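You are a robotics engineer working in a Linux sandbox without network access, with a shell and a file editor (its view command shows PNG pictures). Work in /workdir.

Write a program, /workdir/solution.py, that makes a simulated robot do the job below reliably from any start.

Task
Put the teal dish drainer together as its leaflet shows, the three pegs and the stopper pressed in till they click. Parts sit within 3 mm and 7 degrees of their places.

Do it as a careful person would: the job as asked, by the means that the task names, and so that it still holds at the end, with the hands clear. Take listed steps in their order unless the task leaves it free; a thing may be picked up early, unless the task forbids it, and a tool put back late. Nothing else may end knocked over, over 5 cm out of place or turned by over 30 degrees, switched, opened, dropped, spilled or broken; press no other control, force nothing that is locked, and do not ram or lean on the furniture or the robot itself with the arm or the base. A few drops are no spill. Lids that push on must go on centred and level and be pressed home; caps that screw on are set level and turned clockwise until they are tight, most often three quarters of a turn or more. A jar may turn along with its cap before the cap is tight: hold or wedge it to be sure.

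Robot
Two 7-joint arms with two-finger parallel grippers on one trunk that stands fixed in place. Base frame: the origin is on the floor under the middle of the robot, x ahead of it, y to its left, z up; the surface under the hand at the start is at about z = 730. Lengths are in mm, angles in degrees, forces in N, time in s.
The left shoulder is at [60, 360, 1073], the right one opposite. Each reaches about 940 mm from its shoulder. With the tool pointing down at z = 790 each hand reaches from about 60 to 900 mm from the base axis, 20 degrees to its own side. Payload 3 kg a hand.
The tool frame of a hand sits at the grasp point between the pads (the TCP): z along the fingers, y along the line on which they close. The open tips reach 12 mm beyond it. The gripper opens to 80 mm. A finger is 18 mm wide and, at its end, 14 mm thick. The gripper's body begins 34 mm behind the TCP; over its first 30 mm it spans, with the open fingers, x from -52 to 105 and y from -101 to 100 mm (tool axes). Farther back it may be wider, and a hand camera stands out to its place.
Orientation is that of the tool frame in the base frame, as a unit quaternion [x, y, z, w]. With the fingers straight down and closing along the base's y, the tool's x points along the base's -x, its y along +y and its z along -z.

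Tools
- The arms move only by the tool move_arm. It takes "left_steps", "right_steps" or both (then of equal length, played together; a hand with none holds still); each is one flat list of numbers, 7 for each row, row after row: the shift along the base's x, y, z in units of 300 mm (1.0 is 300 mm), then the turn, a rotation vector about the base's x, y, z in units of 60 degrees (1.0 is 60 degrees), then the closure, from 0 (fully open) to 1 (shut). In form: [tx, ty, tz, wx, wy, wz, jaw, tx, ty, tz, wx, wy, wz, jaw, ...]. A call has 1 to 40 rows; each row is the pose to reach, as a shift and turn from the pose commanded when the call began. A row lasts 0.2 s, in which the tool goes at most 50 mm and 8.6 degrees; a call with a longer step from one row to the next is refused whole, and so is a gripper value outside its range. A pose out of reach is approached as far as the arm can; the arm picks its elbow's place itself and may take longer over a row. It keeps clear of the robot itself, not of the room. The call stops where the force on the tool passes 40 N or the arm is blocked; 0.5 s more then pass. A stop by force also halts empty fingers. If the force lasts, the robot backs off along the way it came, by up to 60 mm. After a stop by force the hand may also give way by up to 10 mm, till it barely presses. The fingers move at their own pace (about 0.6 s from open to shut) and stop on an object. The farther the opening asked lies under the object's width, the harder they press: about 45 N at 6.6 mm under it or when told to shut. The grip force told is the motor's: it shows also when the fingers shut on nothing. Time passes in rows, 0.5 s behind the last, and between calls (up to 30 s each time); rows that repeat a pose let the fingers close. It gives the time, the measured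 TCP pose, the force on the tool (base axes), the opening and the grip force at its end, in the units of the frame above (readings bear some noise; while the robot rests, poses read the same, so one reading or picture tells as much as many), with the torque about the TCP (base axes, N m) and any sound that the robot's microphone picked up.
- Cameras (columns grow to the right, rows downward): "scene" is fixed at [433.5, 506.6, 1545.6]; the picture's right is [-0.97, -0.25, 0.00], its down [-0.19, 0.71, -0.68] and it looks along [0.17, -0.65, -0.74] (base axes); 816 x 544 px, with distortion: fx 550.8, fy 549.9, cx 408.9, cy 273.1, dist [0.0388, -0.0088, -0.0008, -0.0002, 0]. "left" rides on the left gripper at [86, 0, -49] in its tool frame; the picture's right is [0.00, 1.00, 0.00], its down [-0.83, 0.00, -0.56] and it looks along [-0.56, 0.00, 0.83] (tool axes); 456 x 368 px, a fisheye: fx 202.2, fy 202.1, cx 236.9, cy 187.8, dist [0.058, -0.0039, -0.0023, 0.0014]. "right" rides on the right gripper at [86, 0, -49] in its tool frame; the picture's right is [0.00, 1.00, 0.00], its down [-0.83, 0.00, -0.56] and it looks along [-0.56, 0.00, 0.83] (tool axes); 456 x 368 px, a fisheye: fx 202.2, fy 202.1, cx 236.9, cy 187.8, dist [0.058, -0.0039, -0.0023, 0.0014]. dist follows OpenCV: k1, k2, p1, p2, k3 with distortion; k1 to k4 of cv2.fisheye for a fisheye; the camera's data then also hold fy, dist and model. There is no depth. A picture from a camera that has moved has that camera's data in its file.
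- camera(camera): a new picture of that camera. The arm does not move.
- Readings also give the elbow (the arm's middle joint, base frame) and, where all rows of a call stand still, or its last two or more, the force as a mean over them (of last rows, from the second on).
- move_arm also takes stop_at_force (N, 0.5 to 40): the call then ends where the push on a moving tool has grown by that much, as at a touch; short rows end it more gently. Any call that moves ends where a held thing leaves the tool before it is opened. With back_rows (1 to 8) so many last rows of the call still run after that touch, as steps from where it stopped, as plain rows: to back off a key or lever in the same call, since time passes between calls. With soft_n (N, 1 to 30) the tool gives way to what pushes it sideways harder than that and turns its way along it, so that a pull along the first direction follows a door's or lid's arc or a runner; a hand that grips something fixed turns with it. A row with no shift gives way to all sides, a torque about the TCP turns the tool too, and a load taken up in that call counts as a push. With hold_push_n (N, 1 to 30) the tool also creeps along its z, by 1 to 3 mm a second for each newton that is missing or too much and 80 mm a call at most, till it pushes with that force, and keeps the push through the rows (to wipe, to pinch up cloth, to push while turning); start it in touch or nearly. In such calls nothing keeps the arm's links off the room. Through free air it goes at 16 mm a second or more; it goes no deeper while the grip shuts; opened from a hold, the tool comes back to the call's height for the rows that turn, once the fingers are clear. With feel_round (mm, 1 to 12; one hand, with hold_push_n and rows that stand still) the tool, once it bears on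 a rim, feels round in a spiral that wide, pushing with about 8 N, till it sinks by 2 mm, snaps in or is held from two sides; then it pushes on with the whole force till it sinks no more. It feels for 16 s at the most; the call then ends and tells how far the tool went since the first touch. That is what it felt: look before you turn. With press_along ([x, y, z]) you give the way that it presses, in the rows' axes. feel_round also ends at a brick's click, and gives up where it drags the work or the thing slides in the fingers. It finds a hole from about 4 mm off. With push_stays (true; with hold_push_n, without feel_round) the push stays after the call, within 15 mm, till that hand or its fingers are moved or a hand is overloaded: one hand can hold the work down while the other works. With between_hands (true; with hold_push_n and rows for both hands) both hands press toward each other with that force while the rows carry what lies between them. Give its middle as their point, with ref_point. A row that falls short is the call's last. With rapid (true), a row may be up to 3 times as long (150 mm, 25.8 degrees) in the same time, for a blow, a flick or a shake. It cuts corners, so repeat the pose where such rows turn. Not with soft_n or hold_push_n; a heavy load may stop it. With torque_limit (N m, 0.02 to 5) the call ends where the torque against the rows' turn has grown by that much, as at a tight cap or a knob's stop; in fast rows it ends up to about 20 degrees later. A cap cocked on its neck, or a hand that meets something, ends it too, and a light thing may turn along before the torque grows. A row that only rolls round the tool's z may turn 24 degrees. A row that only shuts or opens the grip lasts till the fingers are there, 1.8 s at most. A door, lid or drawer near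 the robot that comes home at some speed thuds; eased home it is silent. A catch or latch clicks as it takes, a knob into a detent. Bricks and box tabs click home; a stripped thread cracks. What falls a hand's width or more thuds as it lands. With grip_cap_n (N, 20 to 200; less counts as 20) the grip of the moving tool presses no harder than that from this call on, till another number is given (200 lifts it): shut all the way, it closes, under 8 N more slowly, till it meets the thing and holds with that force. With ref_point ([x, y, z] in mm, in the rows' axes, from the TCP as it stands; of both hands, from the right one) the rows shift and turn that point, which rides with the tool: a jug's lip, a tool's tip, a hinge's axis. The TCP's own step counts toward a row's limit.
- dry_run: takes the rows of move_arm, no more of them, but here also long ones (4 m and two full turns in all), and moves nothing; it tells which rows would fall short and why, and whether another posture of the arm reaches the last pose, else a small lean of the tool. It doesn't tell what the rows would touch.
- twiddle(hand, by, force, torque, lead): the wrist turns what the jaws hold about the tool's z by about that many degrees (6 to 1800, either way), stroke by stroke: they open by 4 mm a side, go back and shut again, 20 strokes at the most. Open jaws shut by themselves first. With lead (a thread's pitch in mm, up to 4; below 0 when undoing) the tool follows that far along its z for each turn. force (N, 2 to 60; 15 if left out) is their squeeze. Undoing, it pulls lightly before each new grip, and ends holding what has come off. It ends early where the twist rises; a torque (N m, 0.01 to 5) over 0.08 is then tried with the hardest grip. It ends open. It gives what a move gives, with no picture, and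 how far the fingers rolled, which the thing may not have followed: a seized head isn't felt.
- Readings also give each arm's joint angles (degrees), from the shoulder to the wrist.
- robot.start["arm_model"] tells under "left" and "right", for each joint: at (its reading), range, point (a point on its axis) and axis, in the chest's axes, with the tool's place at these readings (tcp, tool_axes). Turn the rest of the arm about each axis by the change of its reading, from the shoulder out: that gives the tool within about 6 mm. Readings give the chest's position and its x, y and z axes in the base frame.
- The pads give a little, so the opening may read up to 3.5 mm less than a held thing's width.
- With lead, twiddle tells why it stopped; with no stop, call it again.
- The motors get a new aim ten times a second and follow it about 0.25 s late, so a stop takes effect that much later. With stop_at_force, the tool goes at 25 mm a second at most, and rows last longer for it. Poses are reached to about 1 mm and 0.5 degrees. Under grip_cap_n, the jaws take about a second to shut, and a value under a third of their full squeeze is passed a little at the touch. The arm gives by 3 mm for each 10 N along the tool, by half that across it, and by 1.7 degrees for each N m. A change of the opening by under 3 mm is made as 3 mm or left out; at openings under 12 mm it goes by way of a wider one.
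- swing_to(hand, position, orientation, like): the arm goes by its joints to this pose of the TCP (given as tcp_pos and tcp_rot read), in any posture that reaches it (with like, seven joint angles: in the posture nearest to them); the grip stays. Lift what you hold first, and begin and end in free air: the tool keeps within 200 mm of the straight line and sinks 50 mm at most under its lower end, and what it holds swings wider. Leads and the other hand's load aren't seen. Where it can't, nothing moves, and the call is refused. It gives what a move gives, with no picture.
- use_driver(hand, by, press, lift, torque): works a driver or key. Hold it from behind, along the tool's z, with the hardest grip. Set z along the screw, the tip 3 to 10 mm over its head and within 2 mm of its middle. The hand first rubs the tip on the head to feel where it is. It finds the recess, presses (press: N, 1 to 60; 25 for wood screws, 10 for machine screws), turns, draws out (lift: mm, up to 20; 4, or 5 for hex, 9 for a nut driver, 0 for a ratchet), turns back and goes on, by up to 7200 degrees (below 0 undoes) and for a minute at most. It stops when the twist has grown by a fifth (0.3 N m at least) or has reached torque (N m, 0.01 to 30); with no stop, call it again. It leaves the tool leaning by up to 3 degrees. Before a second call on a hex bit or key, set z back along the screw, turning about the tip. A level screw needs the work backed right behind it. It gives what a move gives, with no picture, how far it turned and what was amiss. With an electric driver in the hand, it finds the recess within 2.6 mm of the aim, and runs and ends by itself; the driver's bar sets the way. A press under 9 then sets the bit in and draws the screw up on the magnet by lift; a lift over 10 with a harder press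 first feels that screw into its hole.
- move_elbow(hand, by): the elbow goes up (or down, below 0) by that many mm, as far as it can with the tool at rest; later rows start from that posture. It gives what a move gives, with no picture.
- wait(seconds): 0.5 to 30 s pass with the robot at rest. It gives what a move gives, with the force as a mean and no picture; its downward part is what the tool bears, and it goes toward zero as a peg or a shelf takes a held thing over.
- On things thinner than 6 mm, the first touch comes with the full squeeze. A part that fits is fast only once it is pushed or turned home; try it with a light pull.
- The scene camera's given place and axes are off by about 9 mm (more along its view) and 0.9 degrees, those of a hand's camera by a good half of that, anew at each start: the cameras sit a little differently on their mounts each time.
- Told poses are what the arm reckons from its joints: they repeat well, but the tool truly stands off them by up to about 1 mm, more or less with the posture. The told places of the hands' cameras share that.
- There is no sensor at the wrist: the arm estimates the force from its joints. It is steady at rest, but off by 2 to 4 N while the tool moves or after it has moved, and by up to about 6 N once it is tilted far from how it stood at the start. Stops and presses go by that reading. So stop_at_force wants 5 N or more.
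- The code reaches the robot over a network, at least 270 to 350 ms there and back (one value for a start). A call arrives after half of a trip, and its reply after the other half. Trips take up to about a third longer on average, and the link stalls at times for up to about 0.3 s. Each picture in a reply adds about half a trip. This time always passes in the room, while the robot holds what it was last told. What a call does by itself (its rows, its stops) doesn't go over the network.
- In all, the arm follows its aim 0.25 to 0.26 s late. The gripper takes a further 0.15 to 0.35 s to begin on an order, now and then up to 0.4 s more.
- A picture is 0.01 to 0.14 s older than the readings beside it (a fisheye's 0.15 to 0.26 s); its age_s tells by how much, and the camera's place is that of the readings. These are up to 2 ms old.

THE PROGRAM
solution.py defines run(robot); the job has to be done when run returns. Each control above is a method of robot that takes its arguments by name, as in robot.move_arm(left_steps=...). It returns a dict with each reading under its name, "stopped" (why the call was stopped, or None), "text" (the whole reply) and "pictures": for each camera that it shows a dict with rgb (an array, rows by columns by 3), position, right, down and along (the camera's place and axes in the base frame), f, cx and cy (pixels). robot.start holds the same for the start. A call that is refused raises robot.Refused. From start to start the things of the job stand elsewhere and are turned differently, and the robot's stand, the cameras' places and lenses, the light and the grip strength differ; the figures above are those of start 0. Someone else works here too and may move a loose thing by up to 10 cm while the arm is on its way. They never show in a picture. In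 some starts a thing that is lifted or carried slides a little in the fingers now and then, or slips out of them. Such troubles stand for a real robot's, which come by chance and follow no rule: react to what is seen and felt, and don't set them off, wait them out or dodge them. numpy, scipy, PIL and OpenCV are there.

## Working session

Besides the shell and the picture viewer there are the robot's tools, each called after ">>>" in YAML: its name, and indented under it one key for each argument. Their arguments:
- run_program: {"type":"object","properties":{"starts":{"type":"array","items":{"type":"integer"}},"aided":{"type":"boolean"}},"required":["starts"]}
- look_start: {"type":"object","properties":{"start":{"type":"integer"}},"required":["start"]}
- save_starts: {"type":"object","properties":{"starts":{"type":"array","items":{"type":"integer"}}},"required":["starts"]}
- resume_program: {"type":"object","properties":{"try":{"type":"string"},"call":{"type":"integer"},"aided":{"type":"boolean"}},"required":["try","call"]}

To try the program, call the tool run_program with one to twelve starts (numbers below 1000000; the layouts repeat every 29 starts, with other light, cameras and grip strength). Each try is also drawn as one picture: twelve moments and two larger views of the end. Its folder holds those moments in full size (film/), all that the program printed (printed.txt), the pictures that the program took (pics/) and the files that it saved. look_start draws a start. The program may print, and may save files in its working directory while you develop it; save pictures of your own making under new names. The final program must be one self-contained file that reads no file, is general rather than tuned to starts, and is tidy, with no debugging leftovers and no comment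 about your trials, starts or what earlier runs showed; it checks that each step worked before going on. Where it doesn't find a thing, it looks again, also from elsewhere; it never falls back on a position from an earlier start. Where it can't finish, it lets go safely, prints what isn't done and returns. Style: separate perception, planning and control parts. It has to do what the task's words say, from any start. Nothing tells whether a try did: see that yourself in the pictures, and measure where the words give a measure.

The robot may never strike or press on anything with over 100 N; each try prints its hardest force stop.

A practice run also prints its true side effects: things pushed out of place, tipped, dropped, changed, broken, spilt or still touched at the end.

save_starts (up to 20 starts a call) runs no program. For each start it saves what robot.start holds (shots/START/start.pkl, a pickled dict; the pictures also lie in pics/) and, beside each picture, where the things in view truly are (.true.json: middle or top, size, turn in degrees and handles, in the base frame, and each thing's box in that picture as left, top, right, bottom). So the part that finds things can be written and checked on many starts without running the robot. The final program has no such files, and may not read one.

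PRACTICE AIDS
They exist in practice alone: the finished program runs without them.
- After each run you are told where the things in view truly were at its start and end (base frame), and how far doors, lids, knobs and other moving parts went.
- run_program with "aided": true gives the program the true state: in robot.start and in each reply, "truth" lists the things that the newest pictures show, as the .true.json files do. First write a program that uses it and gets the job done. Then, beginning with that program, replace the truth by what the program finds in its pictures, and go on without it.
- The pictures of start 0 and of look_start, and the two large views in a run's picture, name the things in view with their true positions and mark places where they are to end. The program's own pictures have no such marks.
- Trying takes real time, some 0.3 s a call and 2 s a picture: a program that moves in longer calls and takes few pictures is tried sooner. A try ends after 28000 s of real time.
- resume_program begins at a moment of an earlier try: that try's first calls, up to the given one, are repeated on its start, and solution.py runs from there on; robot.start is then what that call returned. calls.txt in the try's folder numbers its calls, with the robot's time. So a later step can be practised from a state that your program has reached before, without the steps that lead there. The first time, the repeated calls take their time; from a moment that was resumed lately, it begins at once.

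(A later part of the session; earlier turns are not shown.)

```bash
cd /workdir && ls runs/026_start215 runs/026_start215/film && ls runs/026_start215/pics | tail -5 && head -5 runs/026_start215/calls.txt | cut -c1-300 && cat runs/026_start215/printed.txt | cut -c1-300; cat dev/summ.py
```

```text
runs/026_start215:
calls.txt
film
film.png
pics
printed.txt
solution.py

runs/026_start215/film:
00_0s.png
01_35s.png
02_78s.png
03_172s.png
04_241s.png
05_338s.png
06_466s.png
07_644s.png
08_838s.png
09_1036s.png
10_1216s.png
11_1396s.png
635_right.png
637_right.json
637_right.png
639_right.json
639_right.png
1 2.3 s move_arm
2 5.3 s move_arm
3 7.1 s move_arm
4 9.7 s move_arm
5 10.0 s camera
Looking again, as a part slipped out of the right hand.
The drainer is together.
import sys,re,glob
for d in sorted(glob.glob(f'/workdir/runs/{sys.argv[1]}_start*')):
    if len(sys.argv)>2 and d.split('start')[1] not in sys.argv[2:]: continue
    out=''; A=None; L=open(d+'/dbg.txt').read().split('\n')
    for l in L:
        m=re.match(r' *(\d+) +(\d+)s (.*)',l)
        if not m: continue
        n,t,r=m.groups()
        if r.startswith('plan'):
            k=re.findall(r"'(.*?)', '(.*?)', \(?([-\d.]+)",r)[0]; out+=f' |{n} {k[0][:3]} {k[1][0]}{k[2]}'
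        elif r.startswith('touch'): out+=(' p' if "'p'" in r else ' t')+re.findall(r'-?\d+\.\d*',r)[0]
        elif r.startswith('dheld'):
            A=(A or [])+[r]
            if len(A)==3:
                v=[float(x.split()[1])-d for x,d in zip(A,(0,.05,.25))]; k=v.index(max(v))
                if k: out+=f' SLID{k}@{n}({v[0]},'+re.sub(' +',' ',A[k][6:A[k].index(']')+1])+')'
                elif v[0]<.55 and 'sto' not in out[-30:]: out+=f' weak{v[0]}'
                A=None
        elif r.startswith('placed'):
            v=[float(x) for x in re.findall(r'-?\d+\.\d*',r)]
            if v[0]<.6 or max(map(abs,v[1:3]))>1.5 or abs(v[3])>2 or max(map(abs,v[4:]))>2: out+=' '+re.sub(' +',' ',r)
        elif r.startswith('track'):
            s=float(re.findall(r'\d\.\d+',r)[0]); v=[float(x) for x in re.findall(r'-?\d+\.\d*',r)][1:]
            if s<.55 or max(map(abs,v[:2]))>2: out+=f' @{n}'+re.sub(' +',' ',r[5:r.index(']')+1])
        elif r.startswith(('PRINT','STOP','REFUSED','Traceback','cpu','NOTE')): out+=f' @{n} '+r[:90]
        elif r.startswith('heard') and 'snap' not in r: out+=f' @{n} '+r
    print(d.split('/')[-1],out,'\n')
```

View /workdir/runs/026_start215/film.png

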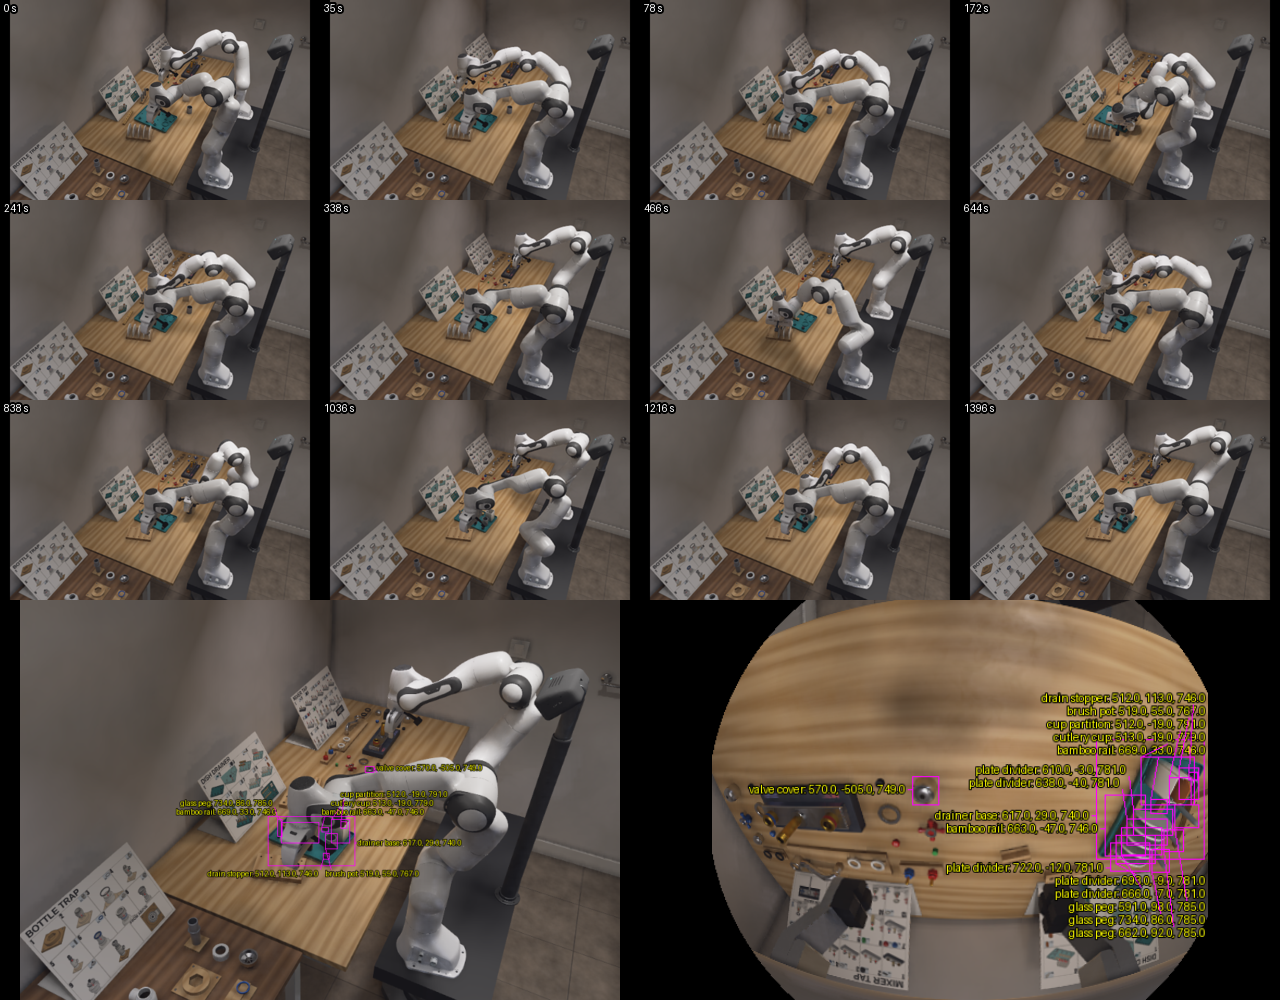

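```bash
cd /workdir && cat > dev/verdict.py <<'E'
"""reads lines 'start: base x y yaw; rail x y z yaw ...' (true end poses, typed from the run's report)"""
import sys,numpy as np
NOM={'r':([(-52,72),(-52,-8)],746,0),'d':([(-52+x,32) for x in(-56,-28,0,28,56)],781,90),'c':([(100,58)],779,0),'w':([(100,58)],791,0),
     'o':([(100,-18)],767,None),'p':([(-112,-66),(-40,-66),(32,-66)],785,None),'s':([(112,-74)],746,None)}
for line in sys.stdin:
    if not line.strip(): continue
    name,rest=line.split(':'); items=[i.split() for i in rest.split(';')]
    bx,by,byaw=map(float,items[0][1:]); a=np.radians(byaw); R=np.array([[np.cos(a),np.sin(a)],[-np.sin(a),np.cos(a)]])
    used=set(); worst=(0,''); wz=0; wy=0
    for k,*v in items[1:]:
        v=list(map(float,v)); p=R@(np.array(v[:2])-(bx,by)); seats,z,yaw=NOM[k]
        i=int(np.argmin([np.hypot(*(p-s)) for s in seats])); used.add((k,i))
        worst=max(worst,(round(float(np.hypot(*(p-seats[i]))),1),k)); wz=max(wz,abs(v[2]-z))
        if yaw is not None: wy=max(wy,abs((v[3]-byaw-yaw+90)%180-90))
    print(name,f'seats {len(used)}/14, worst xy {worst}, z {wz}, turn {wy}')
E
python3 dev/verdict.py <<'E'
216: b 652 -31 -87; r 721 25 746 93; r 642 20 746 -87; d 678 79 781 4; d 680 51 781 4; d 682 23 781 4; d 684 -6 781 3; d 685 -33 781 4; c 716 -128 779 94; w 716 -129 791 -86; o 640 -132 767; p 588 -67 785; p 584 5 785; p 580 77 785; s 584 -147 746
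220: b 623 -24 -104; r 705 9 746 -104; r 628 28 746 -104; d 680 73 781 -14; d 673 46 781 -13; d 667 18 781 -14; d 660 -8 781 -14; d 653 -36 781 -14; c 656 -135 779 77; w 656 -135 791 -103; o 581 -117 767; p 551 -40 785; p 568 30 785; p 585 100 785; s 524 -115 746
222: b 595 -71 -176; r 652 -140 746 3; r 646 -60 746 -177; d 677 -99 781 -86; d 650 -100 781 -86; d 593 -103 781 -86; d 622 -102 781 -86; d 705 -97 781 -86; c 500 -134 779 4; w 500 -134 791 4; o 495 -60 767; p 559 -7 785; p 631 -3 785; p 703 2 785; s 479 -5 746
217: b 607 25 -178; r 662 -45 746 2; r 658 35 746 -178; d 716 -4 781 -88; d 632 -6 781 -88; d 604 -7 781 -88; d 688 -5 781 -88; d 660 -6 781 -88; c 510 -35 779 -178; w 510 -35 791 -178; o 507 40 767; p 573 90 785; p 717 95 785; p 645 93 785; s 493 96 746
209: b 597 -158 -98; r 676 -117 746 -99; r 596 -106 746 -99; d 627 -167 781 -8; d 632 -139 781 172; d 637 -112 781 -8; d 640 -84 781 -8; d 644 -56 781 -8; c 640 -265 779 82; w 641 -266 791 -98; o 565 -254 767; p 527 -180 785; p 538 -109 785; p 548 -38 785; s 508 -258 746
206: b 501 -26 -180; r 554 -97 746 0; r 553 -17 746 0; d 554 -57 781 -90; d 526 -58 781 -90; d 497 -57 781 -90; d 610 -57 781 -90; d 582 -57 781 -90; c 403 -84 779 0; w 403 -84 791 -180; o 402 -8 767; p 469 40 785; p 541 40 785; p 613 40 785; s 389 47 746
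214: b 640 -30 -90; r 712 22 746 -90; r 632 22 746 90; d 671 78 781 180; d 672 50 781 -180; d 672 22 781 -180; d 672 -6 781 180; d 672 -34 781 -180; c 698 -130 779 -90; w 698 -131 791 -90; o 622 -130 767; p 574 -62 785; p 574 10 785; p 574 82 785; s 566 -142 746
223: b 654 4 -89; r 725 56 746 -89; r 645 55 746 -89; d 684 111 781 1; d 685 84 781 1; d 685 27 781 1; d 684 56 781 1; d 685 -1 781 1; c 713 -96 779 91; w 713 -96 791 -89; o 637 -98 767; p 589 -29 785; p 588 43 785; p 587 115 785; s 582 -109 746
215: b 617 29 175; r 663 -47 746 -5; r 669 33 746 -5; d 722 -12 781 -95; d 693 -9 781 -95; d 666 -7 781 -95; d 638 -4 781 -95; d 610 -3 781 -95; c 513 -19 779 -4; w 512 -19 791 176; o 519 55 767; p 591 98 785; p 734 86 785; p 662 92 785; s 512 113 746
E
grep -v "move_arm$\|camera$\|dry_run$" runs/026_start215/calls.txt | head -30
```

```text
216 seats 14/14, worst xy (1.4, 'w'), z 0, turn 1.0
220 seats 14/14, worst xy (1.2, 'p'), z 0, turn 1.0
222 seats 14/14, worst xy (2.0, 'w'), z 0, turn 1.0
217 seats 14/14, worst xy (1.7, 'w'), z 0, turn 0
209 seats 14/14, worst xy (1.5, 'd'), z 0, turn 1.0
206 seats 14/14, worst xy (2.0, 'w'), z 0, turn 0
214 seats 14/14, worst xy (1.0, 'w'), z 0, turn 0
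223 seats 14/14, worst xy (1.9, 'o'), z 0, turn 0
215 seats 14/14, worst xy (1.3, 'c'), z 0, turn 1.0
34 66.9 s swing_to
46 94.2 s swing_to
98 247.6 s swing_to
343 814.6 s swing_to
372 888.5 s swing_to
441 1039.6 s swing_to
451 1066.1 s swing_to
460 1109.3 s swing_to
471 1130.6 s swing_to
482 1150.7 s swing_to
493 1171.3 s swing_to
517 1258.0 s swing_to
571 1367.4 s swing_to
584 1395.4 s swing_to
```

```bash
cd /workdir; cat dev/drops_024.txt; echo; cat dev/harness.py; cat dev/sol_dev.py
```

```text
{150:{('stopper',1):0.0,('peg',1):0.0},
154:{('stopper',1):1.0,('divider',2):0.0},
161:{('rail',1):0.0,('partition',1):0.0},
163:{('peg',2):1.0,('cutlery cup',1):0.5},
167:{('divider',3):1.0,('brush pot',1):1.0},
168:{('stopper',1):0.5,('partition',1):1.0},
169:{('rail',2):1.0,('peg',3):0.0},
171:{('divider',1):0.0,('cutlery cup',1):0.0},
172:{('stopper',1):0.0,('brush pot',1):0.5}}

"""dev wrapper: records all replies (for offline replay) and prints DEBUG entries to dbg.txt"""
import sys,pickle,traceback,time,glob,resource; sys.path.insert(0,'/workdir/dev')
import numpy as np, cv2, drainer
cv2.setNumThreads(1)
np.set_printoptions(precision=1,suppress=True,linewidth=200)
class Log(list):
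    def __init__(s,out): s.out=out; s.n=0; s.t=0
    def append(s,e):
        p=e[2]; r=np.degrees(cv2.Rodrigues(p[:3,:3].copy())[0].ravel())
        if e[0] in('plan','held'): r=np.degrees(cv2.Rodrigues((p@drainer.DOWN)[:3,:3].copy())[0].ravel())
        s.say(f'{e[0]} {e[1]} '+('' if e[0]=='touch' else f'{p[:3,3]} {r}'))
    def say(s,t): print(f'{s.n:4} {s.t:5.0f}s {t}'.replace('np.float64','').replace('np.int64',''),file=s.out,flush=True)
class Rec:
    def __init__(s,robot,log): s.r=robot; s.start=robot.start; s.Refused=robot.Refused; s.f=open('rec.pkl','wb'); s.log=log; pickle.dump(('start',{},dict(robot.start,pictures=None)),s.f)
    def __getattr__(s,name):
        def call(**kw):
            s.log.n+=1; snapshot(s.log.n)
            try: o=getattr(s.r,name)(**kw)
            except s.Refused as e: pickle.dump((name,kw,str(e)),s.f); s.log.say(f'REFUSED {name} {e}'); raise
            k=dict(o); k['pictures']={c:dict(p,rgb=cv2.imencode('.png',p['rgb'])[1]) for c,p in (o.get('pictures') or {}).items()}
            pickle.dump((name,kw,k),s.f); s.f.flush(); note(s.log,name,kw,o); return o
        return call
def note(log,name,kw,o):
    log.t=o.get('time_s',log.t)
    if o.get('heard'): log.say('heard '+str(o['heard']))
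    if o.get('stopped') and 'as much as was asked' not in o['stopped']: log.say('STOP '+o['stopped'][:150])
    if name=='dry_run' and 'every row is in' not in o['text']: log.say('DRY '+o['text'][:200])
ASM=[]; SN=[]
def snapshot(n):
    if not ASM: return
    A=ASM[0]; W=A.world; T=W.things; l=A.load
    if not SN: SN.extend([open('snap.pkl','wb'),None])
    c=W.clutter.astype(np.uint16); same=SN[1] is not None and (c==SN[1]).all(); SN[1]=c
    pickle.dump(dict(n=n,things=[(t.kind.name,t.place,T.index(t.host) if t.host else None,t.seat) for t in T],clutter=None if same else c,
        mounts={h:m.pose for h,m in A.rig.mounts.items()},load=l and (l.side,T.index(l.part),l.grip)),SN[0]); SN[0].flush()
def droppers(log,plan):
    """plan: {(kind name, nth take of that kind): share of the carry at which the jaws open}"""
    import collections; D=drainer; count=collections.Counter(); take=D.Assembly.take; travel=D.Assembly.travel; armed=[]
    def take2(s,side,part,*a,**k):
        take(s,side,part,*a,**k); count[part.kind.name]+=1; armed[:]=[plan[key] for key in [(part.kind.name,count[part.kind.name])] if key in plan]
    def travel2(s,side,goal):
        if not(armed and s.load and s.load.side==side): return travel(s,side,goal)
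        share=armed.pop(); rig=s.rig; c=s.way(side,rig.pose(side),goal,rig.width(side),s.load); rig.move(side,c[:1],30); P=rig.path(side,c[1:-1],30); n=max(1,round(share*len(P)))
        if n>2: rig.play(side,P[:n-2])
        rig.openings[side]=min(80,rig.width(side)+12); rig.play(side,(P[max(0,n-2):n]+[P[n-1]]*4)); rig.jaws(side,0)
        log.say(f'NOTE DROPPED {s.load.part.kind.name} at {rig.pose(side)[:3,3]}'); raise D.Trouble('it was dropped for a test')
    D.Assembly.take=take2; D.Assembly.travel=travel2
def run(robot):
    import os,json
    init=drainer.Assembly.__init__
    def init2(s,r): init(s,r); ASM.append(s)
    drainer.Assembly.__init__=init2
    log=drainer.DEBUG=Log(open('dbg.txt','w'))
    P=eval(open('/workdir/dev/drops.txt').read()).get(int(os.getcwd().split('start')[-1]))
    if P: droppers(log,P)
    def pr(*a): print(f'{log.n} {log.t:.0f}s',*a); log.say('PRINT '+' '.join(map(str,a)))
    drainer.print=pr
    try: drainer.run(Rec(robot,log))
    except Exception: log.say(traceback.format_exc()); print(traceback.format_exc()[-500:])
    log.say(f'cpu {time.process_time():.0f} mem {resource.getrusage(0).ru_maxrss//1024}')
class Done(BaseException): pass
def records(run):
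    f=open(run+'/rec.pkl','rb')
    while True:
        try: yield pickle.load(f)
        except EOFError: return
class Replay:
    class Refused(Exception): pass
    def __init__(s,run,log,until=1e9): s.L=list(records(run)); s.start=s.L[0][2]; s.log=log; s.until=until
    def __getattr__(s,name):
        def call(**kw):
            s.log.n+=1
            if s.log.n>=len(s.L) or s.log.n>s.until: raise Done()
            n,k,o=s.L[s.log.n]
            if n!=name: print('DIVERGED',s.log.n,n,name); raise Done()
            if isinstance(o,str): raise s.Refused(o)
            o=dict(o,pictures={c:dict(p,rgb=cv2.imdecode(p['rgb'],1)) for c,p in o['pictures'].items()}); note(s.log,name,kw,o); return o
        return call
def replay(run,until=1e9,out=sys.stdout):
    log=drainer.DEBUG=Log(out); A=drainer.Assembly(Replay(run,log,until))
    try: A.run()
    except Done: pass
    return A
import os, sys
os.environ['OMP_NUM_THREADS'] = os.environ['OPENBLAS_NUM_THREADS'] = '1'
sys.path.insert(0, '/workdir/dev')
from harness import run
```

```bash
cd /workdir && cat > dev/drops.txt <<'E'
{233:{('stopper',1):0.5,('peg',2):0.0},
236:{('stopper',1):1.0,('divider',2):0.5},
240:{('rail',1):0.5,('partition',1):1.0},
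245:{('peg',1):1.0,('brush pot',1):0.5},
248:{('divider',3):1.0,('cutlery cup',1):1.0},
254:{('peg',3):0.5,('partition',1):0.0}}
E
cp solution.py /workdir/sol_026.py; cp dev/sol_dev.py solution.py
```

```text
(no output)
```

>>> run_program:
  starts: [215,217,220,233,236,240,245,248,254]
  aided: true

```text
start 215: the program ran to its end; ended at 1342 s after 545 calls; force stops 0; side effects: none; picture: runs/027_start215/film.png
truly, at the start (base frame, mm): drainer base middle [616.0, 29.0, 740.0], turned 175.0 degrees; bamboo rail middle [678.0, -256.0, 739.0], turned 85.0 degrees; bamboo rail middle [826.0, 121.0, 739.0], turned -83.0 degrees; plate divider middle [571.0, 222.0, 778.0], turned -73.0 degrees; plate divider middle [609.0, 234.0, 778.0], turned -73.0 degrees; plate divider middle [647.0, 246.0, 778.0], turned -73.0 degrees; plate divider middle [685.0, 258.0, 778.0], turned -73.0 degrees; plate divider middle [723.0, 269.0, 778.0], turned -73.0 degrees; cutlery cup middle [490.0, -326.0, 772.0], turned -72.0 degrees; cup partition middle [754.0, -309.0, 786.0], turned -73.0 degrees; brush pot middle [401.0, -175.0, 760.0], turned -11.0 degrees; glass peg middle [821.0, -109.0, 783.0], turned -81.0 degrees; glass peg middle [828.0, -154.0, 783.0], turned -81.0 degrees; glass peg middle [835.0, -198.0, 783.0], turned -81.0 degrees; drain stopper middle [866.0, -298.0, 739.0], turned 1.0 degrees; divider block middle [647.0, 246.0, 741.0], turned -73.0 degrees
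truly, at the end (base frame, mm): drainer base middle [617.0, 30.0, 740.0], turned 175.0 degrees; bamboo rail middle [662.0, -47.0, 746.0], turned 175.0 degrees; bamboo rail middle [669.0, 33.0, 746.0], turned -5.0 degrees; plate divider middle [721.0, -12.0, 781.0], turned -95.0 degrees; plate divider middle [693.0, -9.0, 781.0], turned -95.0 degrees; plate divider middle [665.0, -7.0, 781.0], turned -95.0 degrees; plate divider middle [637.0, -5.0, 781.0], turned -95.0 degrees; plate divider middle [609.0, -1.0, 781.0], turned -95.0 degrees; cutlery cup middle [512.0, -19.0, 779.0], turned -5.0 degrees; cup partition middle [511.0, -19.0, 791.0], turned -5.0 degrees; brush pot middle [518.0, 56.0, 767.0], turned -17.0 degrees; glass peg middle [591.0, 98.0, 785.0], turned -77.0 degrees; glass peg middle [734.0, 86.0, 785.0], turned -49.0 degrees; glass peg middle [663.0, 92.0, 785.0], turned -80.0 degrees; drain stopper middle [512.0, 113.0, 746.0], turned 12.0 degrees; valve cover middle [570.0, -505.0, 749.0], turned -90.0 degrees
144 362s Looking again, as a part slipped out of the left hand.
545 1342s The drainer is together.

start 217: the program ran to its end; ended at 1239 s after 497 calls; force stops 0; side effects: none; picture: runs/027_start217/film.png
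truly, at the start (base frame, mm): drainer base middle [607.0, 25.0, 740.0], turned -178.0 degrees; bamboo rail middle [878.0, 237.0, 739.0], turned -87.0 degrees; bamboo rail middle [884.0, -58.0, 739.0], turned -77.0 degrees; plate divider middle [662.0, 288.0, 778.0], turned -120.0 degrees; plate divider middle [697.0, 268.0, 778.0], turned -120.0 degrees; plate divider middle [731.0, 248.0, 778.0], turned -120.0 degrees; plate divider middle [766.0, 228.0, 778.0], turned -120.0 degrees; plate divider middle [801.0, 208.0, 778.0], turned -120.0 degrees; cutlery cup middle [666.0, -178.0, 772.0], turned 131.0 degrees; cup partition middle [714.0, -361.0, 786.0], turned -99.0 degrees; brush pot middle [788.0, -350.0, 760.0], turned 79.0 degrees; glass peg middle [808.0, -95.0, 783.0], turned -96.0 degrees; glass peg middle [803.0, -140.0, 783.0], turned -96.0 degrees; glass peg middle [799.0, -185.0, 783.0], turned -96.0 degrees; drain stopper middle [452.0, -150.0, 739.0], turned 21.0 degrees; divider block middle [731.0, 248.0, 741.0], turned -120.0 degrees
truly, at the end (base frame, mm): drainer base middle [607.0, 26.0, 740.0], turned -178.0 degrees; bamboo rail middle [661.0, -45.0, 746.0], turned 2.0 degrees; bamboo rail middle [659.0, 35.0, 746.0], turned 2.0 degrees; plate divider middle [716.0, -4.0, 781.0], turned -88.0 degrees; plate divider middle [688.0, -4.0, 781.0], turned -88.0 degrees; plate divider middle [660.0, -5.0, 781.0], turned -88.0 degrees; plate divider middle [632.0, -6.0, 781.0], turned -88.0 degrees; plate divider middle [604.0, -6.0, 781.0], turned -88.0 degrees; cutlery cup middle [509.0, -35.0, 779.0], turned -178.0 degrees; cup partition middle [508.0, -35.0, 791.0], turned -178.0 degrees; brush pot middle [507.0, 41.0, 767.0], turned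 81.0 degrees; glass peg middle [573.0, 91.0, 785.0], turned -88.0 degrees; glass peg middle [717.0, 95.0, 785.0], turned -103.0 degrees; glass peg middle [645.0, 93.0, 785.0], turned -88.0 degrees; drain stopper middle [493.0, 96.0, 746.0], turned 25.0 degrees; valve cover middle [620.0, -505.0, 749.0], turned -90.0 degrees
497 1239s The drainer is together.

start 220: the program ran to its end; ended at 1171 s after 483 calls; force stops 0; side effects: none; picture: runs/027_start220/film.png
truly, at the start (base frame, mm): drainer base middle [622.0, -24.0, 740.0], turned -104.0 degrees; bamboo rail middle [804.0, 53.0, 739.0], turned -92.0 degrees; bamboo rail middle [842.0, 30.0, 739.0], turned -90.0 degrees; plate divider middle [600.0, 224.0, 778.0], turned -77.0 degrees; plate divider middle [639.0, 233.0, 778.0], turned -77.0 degrees; plate divider middle [678.0, 242.0, 778.0], turned -77.0 degrees; plate divider middle [717.0, 252.0, 778.0], turned -77.0 degrees; plate divider middle [756.0, 261.0, 778.0], turned -77.0 degrees; cutlery cup middle [619.0, -273.0, 772.0], turned -14.0 degrees; cup partition middle [740.0, -321.0, 786.0], turned -73.0 degrees; brush pot middle [822.0, -316.0, 760.0], turned -11.0 degrees; glass peg middle [801.0, -152.0, 783.0], turned -91.0 degrees; glass peg middle [800.0, -197.0, 783.0], turned -91.0 degrees; glass peg middle [800.0, -242.0, 783.0], turned -91.0 degrees; drain stopper middle [411.0, -236.0, 739.0], turned 130.0 degrees; divider block middle [678.0, 242.0, 741.0], turned -77.0 degrees
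truly, at the end (base frame, mm): drainer base middle [623.0, -24.0, 740.0], turned -104.0 degrees; bamboo rail middle [705.0, 9.0, 746.0], turned -104.0 degrees; bamboo rail middle [628.0, 28.0, 746.0], turned -104.0 degrees; plate divider middle [654.0, -37.0, 781.0], turned -14.0 degrees; plate divider middle [666.0, 18.0, 781.0], turned -14.0 degrees; plate divider middle [660.0, -9.0, 781.0], turned -14.0 degrees; plate divider middle [673.0, 45.0, 781.0], turned -14.0 degrees; plate divider middle [680.0, 72.0, 781.0], turned -14.0 degrees; cutlery cup middle [656.0, -135.0, 779.0], turned 77.0 degrees; cup partition middle [656.0, -136.0, 791.0], turned -103.0 degrees; brush pot middle [582.0, -117.0, 767.0], turned 5.0 degrees; glass peg middle [551.0, -39.0, 785.0], turned -85.0 degrees; glass peg middle [568.0, 31.0, 785.0], turned -89.0 degrees; glass peg middle [585.0, 100.0, 785.0], turned -89.0 degrees; drain stopper middle [524.0, -115.0, 746.0], turned 129.0 degrees; valve cover middle [570.0, -505.0, 749.0], turned -90.0 degrees
483 1171s The drainer is together.

start 233: the program ran to its end; ended at 2412 s after 964 calls; force stops 0; side effects: none; picture: runs/027_start233/film.png
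truly, at the start (base frame, mm): drainer base middle [557.0, 32.0, 740.0], turned -87.0 degrees; bamboo rail middle [750.0, 372.0, 739.0], turned 91.0 degrees; bamboo rail middle [748.0, 27.0, 739.0], turned -56.0 degrees; plate divider middle [541.0, 277.0, 778.0], turned -58.0 degrees; plate divider middle [575.0, 298.0, 778.0], turned -58.0 degrees; plate divider middle [609.0, 319.0, 778.0], turned -58.0 degrees; plate divider middle [643.0, 340.0, 778.0], turned -58.0 degrees; plate divider middle [677.0, 361.0, 778.0], turned -58.0 degrees; cutlery cup middle [422.0, -186.0, 772.0], turned 120.0 degrees; cup partition middle [785.0, -256.0, 786.0], turned -77.0 degrees; brush pot middle [625.0, -343.0, 760.0], turned 45.0 degrees; glass peg middle [776.0, -91.0, 783.0], turned -81.0 degrees; glass peg middle [783.0, -135.0, 783.0], turned -81.0 degrees; glass peg middle [790.0, -180.0, 783.0], turned -81.0 degrees; drain stopper middle [599.0, -183.0, 739.0], turned -151.0 degrees; divider block middle [609.0, 319.0, 741.0], turned -58.0 degrees
truly, at the end (base frame, mm): drainer base middle [557.0, 32.0, 740.0], turned -87.0 degrees; bamboo rail middle [547.0, 83.0, 746.0], turned -87.0 degrees; bamboo rail middle [627.0, 88.0, 746.0], turned -87.0 degrees; plate divider middle [590.0, 30.0, 781.0], turned 3.0 degrees; plate divider middle [588.0, 58.0, 781.0], turned 4.0 degrees; plate divider middle [587.0, 86.0, 781.0], turned 3.0 degrees; plate divider middle [584.0, 141.0, 781.0], turned 3.0 degrees; plate divider middle [585.0, 113.0, 781.0], turned 3.0 degrees; cutlery cup middle [621.0, -65.0, 779.0], turned 93.0 degrees; cup partition middle [621.0, -65.0, 791.0], turned -87.0 degrees; brush pot middle [545.0, -69.0, 767.0], turned 48.0 degrees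; glass peg middle [493.0, -4.0, 785.0], turned -87.0 degrees; glass peg middle [489.0, 68.0, 785.0], turned 54.0 degrees; glass peg middle [486.0, 140.0, 785.0], turned -87.0 degrees; drain stopper middle [489.0, -84.0, 746.0], turned 142.0 degrees; valve cover middle [570.0, -455.0, 749.0], turned -90.0 degrees
56 145s Looking again, as it was dropped for a test.
357 867s Looking again, as it was dropped for a test.
574 1420s Looking again, as the cutlery cup is not where it was.
623 1550s Looking again, as a part slipped out of the right hand.
747 1864s Looking again, as a part slipped out of the left hand.
964 2412s The drainer is together.

start 236: the program ran to its end; ended at 2364 s after 873 calls; force stops 0; side effects: none; picture: runs/027_start236/film.png
truly, at the start (base frame, mm): drainer base middle [584.0, -72.0, 740.0], turned -170.0 degrees; bamboo rail middle [786.0, -4.0, 739.0], turned -94.0 degrees; bamboo rail middle [839.0, 40.0, 739.0], turned -82.0 degrees; plate divider middle [550.0, 172.0, 778.0], turned -83.0 degrees; plate divider middle [590.0, 177.0, 778.0], turned -83.0 degrees; plate divider middle [629.0, 182.0, 778.0], turned -83.0 degrees; plate divider middle [669.0, 187.0, 778.0], turned -83.0 degrees; plate divider middle [709.0, 192.0, 778.0], turned -83.0 degrees; cutlery cup middle [588.0, -365.0, 772.0], turned 82.0 degrees; cup partition middle [731.0, -323.0, 786.0], turned -54.0 degrees; brush pot middle [507.0, -261.0, 760.0], turned 28.0 degrees; glass peg middle [829.0, -207.0, 783.0], turned -100.0 degrees; glass peg middle [822.0, -252.0, 783.0], turned -100.0 degrees; glass peg middle [814.0, -296.0, 783.0], turned -100.0 degrees; drain stopper middle [764.0, -408.0, 739.0], turned -121.0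 degrees; divider block middle [629.0, 182.0, 741.0], turned -83.0 degrees
truly, at the end (base frame, mm): drainer base middle [584.0, -73.0, 740.0], turned -170.0 degrees; bamboo rail middle [786.0, -4.0, 739.0], turned -94.0 degrees; bamboo rail middle [839.0, 40.0, 739.0], turned -82.0 degrees; plate divider middle [550.0, 172.0, 778.0], turned -83.0 degrees; plate divider middle [590.0, 177.0, 778.0], turned -83.0 degrees; plate divider middle [629.0, 182.0, 778.0], turned -83.0 degrees; plate divider middle [669.0, 187.0, 778.0], turned -83.0 degrees; plate divider middle [709.0, 192.0, 778.0], turned -83.0 degrees; cutlery cup middle [588.0, -365.0, 772.0], turned 82.0 degrees; cup partition middle [731.0, -323.0, 786.0], turned -54.0 degrees; brush pot middle [507.0, -261.0, 760.0], turned 28.0 degrees; glass peg middle [829.0, -207.0, 783.0], turned -100.0 degrees; glass peg middle [822.0, -252.0, 783.0], turned -100.0 degrees; glass peg middle [814.0, -296.0, 783.0], turned -100.0 degrees; drain stopper middle [462.0, -22.0, 753.0], turned -145.0 degrees; valve cover middle [570.0, -555.0, 749.0], turned -90.0 degrees
54 146s Looking again, as it was dropped for a test.
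174 466s Looking again, as a part slipped out of the left hand.
296 797s Looking again, as the stopper did not click.
410 1108s Looking again, as the stopper does not seem to sit in its place.
452 1195s Looking again, as no hand can get at the stopper.
493 1311s Looking again, as no hand can get at the stopper.
533 1424s Looking again, as no hand can get at the stopper.
574 1538s Looking again, as no hand can get at the stopper.
691 1881s Looking again, as the stopper did not click.
788 2154s Looking again, as the stopper did not click.
832 2246s Looking again, as no hand can get at the stopper.
873 2364s Looking again, as no hand can get at the stopper.
873 2364s Not built in: stopper, rail, rail, divider, divider, divider, divider, divider, peg, peg, peg, brush pot, cutlery cup, partition

start 240: the program ran to its end; ended at 3197 s after 1180 calls; force stops 0; side effects: none; picture: runs/027_start240/film.png
truly, at the start (base frame, mm): drainer base middle [638.0, -51.0, 740.0], turned -89.0 degrees; bamboo rail middle [785.0, -19.0, 739.0], turned -88.0 degrees; bamboo rail middle [831.0, -3.0, 739.0], turned -84.0 degrees; plate divider middle [502.0, 197.0, 778.0], turned -85.0 degrees; plate divider middle [542.0, 200.0, 778.0], turned -85.0 degrees; plate divider middle [582.0, 204.0, 778.0], turned -85.0 degrees; plate divider middle [622.0, 207.0, 778.0], turned -85.0 degrees; plate divider middle [662.0, 210.0, 778.0], turned -85.0 degrees; cutlery cup middle [421.0, -149.0, 772.0], turned 33.0 degrees; cup partition middle [773.0, -376.0, 786.0], turned -52.0 degrees; brush pot middle [524.0, -297.0, 760.0], turned 172.0 degrees; glass peg middle [814.0, -171.0, 783.0], turned -99.0 degrees; glass peg middle [808.0, -215.0, 783.0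], turned -99.0 degrees; glass peg middle [801.0, -260.0, 783.0], turned -99.0 degrees; drain stopper middle [551.0, -367.0, 739.0], turned 50.0 degrees; divider block middle [582.0, 204.0, 741.0], turned -85.0 degrees
truly, at the end (base frame, mm): drainer base middle [639.0, -51.0, 740.0], turned -89.0 degrees; bamboo rail middle [711.0, 2.0, 746.0], turned -89.0 degrees; bamboo rail middle [631.0, 1.0, 746.0], turned -89.0 degrees; plate divider middle [672.0, -54.0, 781.0], turned 1.0 degrees; plate divider middle [671.0, -26.0, 781.0], turned 1.0 degrees; plate divider middle [671.0, 2.0, 781.0], turned 1.0 degrees; plate divider middle [671.0, 30.0, 781.0], turned 1.0 degrees; plate divider middle [670.0, 58.0, 781.0], turned 1.0 degrees; cutlery cup middle [699.0, -150.0, 779.0], turned 91.0 degrees; cup partition middle [639.0, -98.0, 750.0], turned 99.0 degrees; brush pot middle [621.0, -151.0, 767.0], turned 173.0 degrees; glass peg middle [573.0, -83.0, 785.0], turned -104.0 degrees; glass peg middle [572.0, -11.0, 785.0], turned -104.0 degrees; glass peg middle [571.0, 61.0, 785.0], turned -104.0 degrees; drain stopper middle [566.0, -164.0, 746.0], turned 51.0 degrees; valve cover middle [570.0, -555.0, 749.0], turned -90.0 degrees
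84 213s Looking again, as it was dropped for a test.
513 1274s Looking again, as it was dropped for a test.
588 1460s Looking again, as no hand can get at the partition.
652 1653s Looking again, as no hand can get at the partition.
715 1843s Looking again, as no hand can get at the partition.
778 2032s Looking again, as no hand can get at the partition.
842 2221s Looking again, as no partition is to be seen.
927 2448s Looking again, as no hand can get at the partition.
990 2636s Looking again, as no hand can get at the partition.
1054 2825s Looking again, as no hand can get at the partition.
1117 3012s Looking again, as no hand can get at the partition.
1180 3197s Looking again, as no hand can get at the partition.
1180 3197s Not built in: partition

start 245: the program ran to its end; ended at 1762 s after 716 calls; force stops 0; side effects: none; picture: runs/027_start245/film.png
truly, at the start (base frame, mm): drainer base middle [651.0, -32.0, 740.0], turned -87.0 degrees; bamboo rail middle [452.0, 55.0, 739.0], turned 92.0 degrees; bamboo rail middle [850.0, 277.0, 739.0], turned -92.0 degrees; plate divider middle [521.0, 263.0, 778.0], turned -86.0 degrees; plate divider middle [561.0, 265.0, 778.0], turned -86.0 degrees; plate divider middle [601.0, 268.0, 778.0], turned -86.0 degrees; plate divider middle [641.0, 271.0, 778.0], turned -86.0 degrees; plate divider middle [681.0, 274.0, 778.0], turned -86.0 degrees; cutlery cup middle [642.0, -294.0, 772.0], turned 129.0 degrees; cup partition middle [771.0, -296.0, 786.0], turned -75.0 degrees; brush pot middle [469.0, -389.0, 760.0], turned 11.0 degrees; glass peg middle [799.0, -122.0, 783.0], turned -87.0 degrees; glass peg middle [802.0, -167.0, 783.0], turned -87.0 degrees; glass peg middle [805.0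, -212.0, 783.0], turned -87.0 degrees; drain stopper middle [789.0, -383.0, 739.0], turned -23.0 degrees; divider block middle [601.0, 268.0, 741.0], turned -86.0 degrees
truly, at the end (base frame, mm): drainer base middle [651.0, -31.0, 740.0], turned -87.0 degrees; bamboo rail middle [721.0, 25.0, 746.0], turned 93.0 degrees; bamboo rail middle [641.0, 20.0, 746.0], turned -87.0 degrees; plate divider middle [677.0, 79.0, 781.0], turned 3.0 degrees; plate divider middle [679.0, 51.0, 781.0], turned -177.0 degrees; plate divider middle [681.0, 23.0, 781.0], turned -177.0 degrees; plate divider middle [682.0, -5.0, 781.0], turned -177.0 degrees; plate divider middle [684.0, -33.0, 781.0], turned 4.0 degrees; cutlery cup middle [716.0, -127.0, 779.0], turned 94.0 degrees; cup partition middle [716.0, -127.0, 791.0], turned -85.0 degrees; brush pot middle [640.0, -132.0, 767.0], turned 16.0 degrees; glass peg middle [587.0, -67.0, 785.0], turned -87.0 degrees; glass peg middle [583.0, 5.0, 785.0], turned -86.0 degrees; glass peg middle [579.0, 77.0, 785.0], turned 29.0 degrees; drain stopper middle [584.0, -147.0, 746.0], turned -17.0 degrees; valve cover middle [570.0, -505.0, 749.0], turned -90.0 degrees
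120 300s Looking again, as a part slipped out of the left hand.
329 814s Looking again, as it was dropped for a test.
556 1380s Looking again, as it was dropped for a test.
716 1762s The drainer is together.

start 248: the program ran to its end; ended at 5884 s after 2578 calls; force stops 0; side effects: none; picture: runs/027_start248/film.png
truly, at the start (base frame, mm): drainer base middle [529.0, -32.0, 740.0], turned 171.0 degrees; bamboo rail middle [773.0, 61.0, 739.0], turned -85.0 degrees; bamboo rail middle [843.0, 37.0, 739.0], turned -85.0 degrees; plate divider middle [460.0, 226.0, 778.0], turned -75.0 degrees; plate divider middle [499.0, 237.0, 778.0], turned -75.0 degrees; plate divider middle [537.0, 248.0, 778.0], turned -75.0 degrees; plate divider middle [576.0, 258.0, 778.0], turned -75.0 degrees; plate divider middle [615.0, 269.0, 778.0], turned -75.0 degrees; cutlery cup middle [635.0, -296.0, 772.0], turned 16.0 degrees; cup partition middle [809.0, -309.0, 786.0], turned -110.0 degrees; brush pot middle [708.0, -399.0, 760.0], turned 8.0 degrees; glass peg middle [801.0, -125.0, 783.0], turned -107.0 degrees; glass peg middle [788.0, -168.0, 783.0], turned -107.0 degrees; glass peg middle [775.0, -211.0, 783.0], turned -107.0 degrees; drain stopper middle [793.0, -66.0, 739.0], turned 154.0 degrees; divider block middle [537.0, 248.0, 741.0], turned -75.0 degrees
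truly, at the end (base frame, mm): drainer base middle [467.0, -4.0, 740.0], turned 171.0 degrees; bamboo rail middle [506.0, -83.0, 746.0], turned -10.0 degrees; bamboo rail middle [519.0, -5.0, 746.0], turned -10.0 degrees; plate divider middle [458.0, -35.0, 782.0], turned -99.0 degrees; plate divider middle [483.0, -38.0, 782.0], turned -99.0 degrees; plate divider middle [499.0, -42.0, 788.0], turned -99.0 degrees; plate divider middle [577.0, 258.0, 778.0], turned -75.0 degrees; plate divider middle [615.0, 269.0, 778.0], turned -75.0 degrees; cutlery cup middle [635.0, -296.0, 772.0], turned 16.0 degrees; cup partition middle [809.0, -309.0, 786.0], turned -110.0 degrees; brush pot middle [708.0, -399.0, 760.0], turned 8.0 degrees; glass peg middle [801.0, -125.0, 783.0], turned -107.0 degrees; glass peg middle [788.0, -168.0, 783.0], turned -107.0 degrees; glass peg middle [775.0, -211.0, 783.0], turned -107.0 degrees; drain stopper middle [369.0, 87.0, 746.0], turned 129.0 degrees; valve cover middle [570.0, -505.0, 749.0], turned -90.0 degrees
210 531s Looking again, as it was dropped for a test.
407 1037s Looking again, as the fingers did not close on the divider.
538 1371s Looking again, as no hand can get at the divider.
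812 2006s Looking again, as the divider does not go in.
1041 2498s Looking again, as the divider does not go in.
1268 2980s Looking again, as the divider does not go in.
1493 3468s Looking again, as the divider does not go in.
1723 3955s Looking again, as the divider does not go in.
1953 4454s Looking again, as the divider does not go in.
2180 4941s Looking again, as the divider does not go in.
2407 5437s Looking again, as the divider does not go in.
2578 5884s Looking again, as no hand can get at the divider.
2578 5884s Not built in: divider, divider, divider, divider, peg, peg, peg, brush pot, cutlery cup, partition

start 254: the program ran to its end; ended at 3531 s after 1483 calls; force stops 0; side effects: none; picture: runs/027_start254/film.png
truly, at the start (base frame, mm): drainer base middle [625.0, -36.0, 740.0], turned -87.0 degrees; bamboo rail middle [778.0, 65.0, 739.0], turned -84.0 degrees; bamboo rail middle [838.0, 55.0, 739.0], turned 81.0 degrees; plate divider middle [455.0, 208.0, 778.0], turned -77.0 degrees; plate divider middle [494.0, 217.0, 778.0], turned -77.0 degrees; plate divider middle [533.0, 225.0, 778.0], turned -77.0 degrees; plate divider middle [572.0, 234.0, 778.0], turned -77.0 degrees; plate divider middle [611.0, 243.0, 778.0], turned -77.0 degrees; cutlery cup middle [501.0, -320.0, 772.0], turned -170.0 degrees; cup partition middle [711.0, -331.0, 786.0], turned -92.0 degrees; brush pot middle [675.0, -423.0, 760.0], turned -169.0 degrees; glass peg middle [843.0, -142.0, 783.0], turned -93.0 degrees; glass peg middle [840.0, -187.0, 783.0], turned -93.0 degrees; glass peg middle [838.0, -231.0, 783.0], turned -93.0 degrees; drain stopper middle [731.0, -237.0, 739.0], turned -102.0 degrees; divider block middle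 [533.0, 225.0, 741.0], turned -77.0 degrees
truly, at the end (base frame, mm): drainer base middle [626.0, -37.0, 740.0], turned -87.0 degrees; bamboo rail middle [694.0, 19.0, 746.0], turned -87.0 degrees; bamboo rail middle [615.0, 14.0, 746.0], turned 93.0 degrees; plate divider middle [657.0, -40.0, 781.0], turned 3.0 degrees; plate divider middle [656.0, -12.0, 781.0], turned 3.0 degrees; plate divider middle [655.0, 16.0, 781.0], turned 3.0 degrees; plate divider middle [653.0, 44.0, 781.0], turned 3.0 degrees; plate divider middle [651.0, 72.0, 781.0], turned 3.0 degrees; cutlery cup middle [689.0, -134.0, 779.0], turned -87.0 degrees; cup partition middle [688.0, -134.0, 791.0], turned 94.0 degrees; brush pot middle [614.0, -137.0, 767.0], turned -166.0 degrees; glass peg middle [561.0, -72.0, 785.0], turned -174.0 degrees; glass peg middle [557.0, 0.0, 785.0], turned -87.0 degrees; glass peg middle [554.0, 71.0, 785.0], turned -87.0 degrees; drain stopper middle [558.0, -153.0, 746.0], turned -98.0 degrees; valve cover middle [570.0, -505.0, 749.0], turned -90.0 degrees
343 819s Looking again, as it was dropped for a test.
453 1110s Looking again, as the right hand met something on its way to the peg.
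560 1396s Looking again, as the right hand met something on its way to the peg.
774 1938s Looking again, as it was dropped for a test.
919 2290s Looking again, as something is in the way of the partition.
1176 2801s Looking again, as the partition does not go in.
1276 3020s Looking again, as something is in the way of the partition.
1356 3204s Looking again, as the partition is not where it was.
1483 3531s The drainer is together.
```

```bash
cd /workdir && cp sol_026.py solution.py && echo '{}' > /tmp/e && cp dev/drops.txt dev/drops_027.txt && cp /tmp/e dev/drops.txt; python3 dev/summ.py 027 215 217 220 236 | cut -c1-3500
```

```text
027_start215  |47 sto r5.2 t1.9 p1.7 |73 rai r5.1 t0.1 p0.1 |101 DRA l3.0 |113 rai l2.9 t-0.3 p-0.3 |138 div l3.0 @144 STOP stopped in row 5 (left hand): the held thing left the tool; the commanded pose is now @144 PRINT Looking again, as a part slipped out of the left hand. @220 NOTE find divider [0.08, 0.08, 0.76, 0.3] [721.  269.2 737.7] [  1.3  -0.7 107.4] |221 div l2.6 t1.3 p0.5 placed 0.83 div [ 0.7 0.1 -2.1] [0.1 0.5 0. ] |247 div l3.5 t-0.2 p0.1 |273 div l4.2 t-0.1 p-0.2 |299 div l3.5 t-0.3 p-0.4 |325 div l3.9 t-0.3 p-0.4 |350 peg r4.3 t2.0 p1.9 |375 peg r4.1 t1.8 p1.6 |400 peg r3.8 SLID1@412(0.44,0.65 [ 3.7 0.4 12.2]) t7.1 p7.1 placed 0.75 peg [ 0.6 -1.6 2. ] [-0. -0.1 -0. ] |425 bru r2.5 t0.3 p0.1 |452 cut r2.9 t0.2 p-0.1 |477 par r3.0 @490 base 0.51 [ 0.4 -0. -0. ] t0.7 p0.7 placed 0.58 div [ 0.2 -0.1 -0.9] [ 0.5 -1. 0.6] placed 0.54 div [ 0.2 0.2 -1.4] [ 0.5 -0.1 0.5] @545 PRINT The drainer is together. @545 cpu 236 mem 438 

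027_start217  |45 sto r3.0 t1.4 p1.2 |70 DRA l6.0 |84 rai l8.4 t-0.1 p-0.1 |112 DRA l8.5 @123 rail 0.7 [-1. 2.1 -0. ] |126 DRA l6.4 |138 DRA l5.0 |152 rai l7.1 t-0.3 p-0.3 |179 div l3.0 t-0.5 p-0.5 |204 div l3.6 t-0.6 p-0.6 |228 div l3.6 t-0.7 p-0.7 |252 div l3.6 t-0.4 p-0.5 |276 div l3.2 t-0.6 p-0.6 |300 peg r3.6 t1.6 p1.5 |325 peg r2.5 t1.9 p1.7 |352 peg r4.2 t2.1 p2.0 |377 bru r2.5 t-0.1 p-0.2 |404 cut r2.8 t-0.2 p-0.3 |429 par r3.1 t0.8 p0.5 @497 PRINT The drainer is together. @497 cpu 162 mem 424 

027_start220  |47 sto r3.1 t1.1 p0.9 @84 NOTE thumb 1.8 True  [0. 0. 0.] [0. 0. 0.] |88 DRA l2.0 |101 rai r3.9 t-0.1 p-0.1 |126 DRA l3.1 |140 rai r3.6 t0.1 p0.1 |165 div l3.2 t-0.5 p-0.5 |189 div l3.8 t-0.2 p-0.3 |214 div l3.8 t0.1 p-0.3 |240 div l3.4 t-0.4 p-0.4 |266 div l3.4 t-0.8 p-0.8 |293 peg r2.5 t2.1 p1.7 |319 peg r2.5 t12.3 p1.8 |344 peg r3.0 SLID1@356(0.55,0.75 [ 0. 0.4 16.6]) t2.0 p1.8 |370 bru r2.9 t0.1 p0.0 |394 cut r3.1 t0.1 p-0.1 |418 par r2.8 t0.5 p0.3 @483 PRINT The drainer is together. @483 cpu 110 mem 439 

027_start236  |43 sto r3.0 @53 heard thud @54 NOTE DROPPED stopper at [459.9 -19.3 880.6] @54 PRINT Looking again, as it was dropped for a test. @164 NOTE find stopper [0.7] [456.8 -40.3 757.1] [125.2  31.2  31. ] |166 RES l7.6 @169 stopper 0.51 [-1.6 -0.4 0. ] @174 heard thud @174 STOP stopped in row 14 (left hand): the held thing left the tool; the commanded pose is no @174 PRINT Looking again, as a part slipped out of the left hand. @264 NOTE find stopper [0.7] [462.9   5.4 739.4] [   7.9   18.8 -130.1] |265 sto r3.8 @268 stopper 0.43 [-0.2 -0.4 0. ] t2.5 p1.8 @295 NOTE thumb 10.2 False  [0. 0. 0.] [0. 0. 0.] @296 PRINT Looking again, as the stopper did not click. @382 NOTE find stopper [0.77, 0.75, 0.8] [462.8 -19.2 738.8] [-10.2  -6.5  64.9] |383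 sto r4.7 t2.3 p1.2 placed 0.40 sto [-0.2 -0.5 0.8] [ 0.1 -0.1 -0. ] @410 PRINT Looking again, as the stopper does not seem to sit in its place. @452 PRINT Looking again, as no hand can get at the stopper. @493 PRINT Looking again, as no hand can get at the stopper. @533 PRINT Looking again, as no hand can get at the stopper. @574 PRINT Looking again, as no hand can get at the stopper. @656 NOTE find stopper [0.75, 0.74, 0.78] [464.  -19.8 738.9] [ -4.9 -11.8  76.7] |657 sto r4.9 SLID1@672(0.22,0.31 [ 0.6 -0.3 -2.2]) t2.0 p1.5 placed 0.49 sto [0.5 0.8 1.9] [ 0.1 0.2 -0. ] @690 NOTE thumb 9.9 False  [0. 0. 0.] [0. 0. 0.] @691 PRINT Looking again, as the stopper did not click. @781 NOTE find stopper [0.75, 0.75, 0.72] [461.9 -20.4 739.5] [   7.     1.8 -169.7] @787 NOTE thumb 9.5 False  [0. 0. 0.] [0. 0. 0.] @788 PRINT Looking again, as the stopper did not click. @832 PRINT Looking again, as no hand can get at the stopper. @873 PRINT Looking again, as no hand can get at the stopper. @873 PRINT Not built in: stopper, rail, rail, divider, divider, divider, divider, divider, peg, @873 cpu 948 mem 470 
```

```bash
cd /workdir && cat dev/tr.py dev/calls.py dev/slips.py
```

```text
import sys; from harness import *
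import glob
run,name,a,b=sys.argv[1],sys.argv[2],int(sys.argv[3]),int(sys.argv[4]); last=None
for i,(n,k,o) in enumerate(records(glob.glob('runs/'+run+'*')[0])):
    if a<=i<=b and not isinstance(o,str) and o.get('truth') and n in('camera','start'):
        t=[(x['centre'],x['yaw'],x['tilt']) for x in o['truth'] if name in x['name']]
        if t and t!=last: print(i,k.get('camera'),t); last=t
import sys; from harness import *
run,a,b=sys.argv[1],int(sys.argv[2]),int(sys.argv[3])
for i,(n,k,o) in enumerate(records('runs/'+run)):
    if a<=i<=b and n!='camera':
        if isinstance(o,str): print(i,n,o); continue
        s=[x for x in k if x.endswith('_steps')]
        if n=='dry_run' or not s: print(i,n,o['text'][:100]); continue
        h=s[0][:-6]; r=np.array(k[s[0]]).reshape(-1,7)
        print(i,h,len(r),'last',r[-1,:3]*300,r[-1,3:6]*60,round(80*(1-r[-1,6])),{x:v for x,v in k.items() if x not in s and x!='press_along'},'->',np.array(o[h+'_tcp_pos']),'F',np.array(o[h+'_wrist_force']),'w',o[h+'_grip_width'],o.get('heard') or '',(o['stopped'] or '')[:60])
from tools import *
import harness,glob,os
for run in sorted(r for a in sys.argv[1:] for r in glob.glob(f'/workdir/runs/{a}*')):
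    if not os.path.exists(run+'/rec.pkl'): continue
    held={}; 
    try:
      for i,(name,kw,o) in enumerate(harness.records(run)):
        if isinstance(o,str) or 'left_grip_width' not in o: continue
        for h in SIDES:
            w,f=o[h+'_grip_width'],o[h+'_finger_force']; key=h+'_steps'
            if key in kw and kw[key][6]==1 and w>1.5 and f>20: held.setdefault(h,(i,o['time_s'],np.array(o[h+'_tcp_pos']),w)); last=np.array(o[h+'_tcp_pos'])
            if h in held and key in kw and (kw[key][6]==1 and w<1.5 or 'left the tool' in str(o['stopped'])):
                a=held.pop(h); print(run[-12:],i,f'w {a[3]:.0f} after {o["time_s"]-a[1]:.0f}s from',a[2].round(),'to',np.round(o[h+'_tcp_pos']),str(o['stopped'])[:50],o.get('heard'))
            if key in kw and kw[key][6]<1: held.pop(h,None)
    except Exception as e: print(run,e)
```

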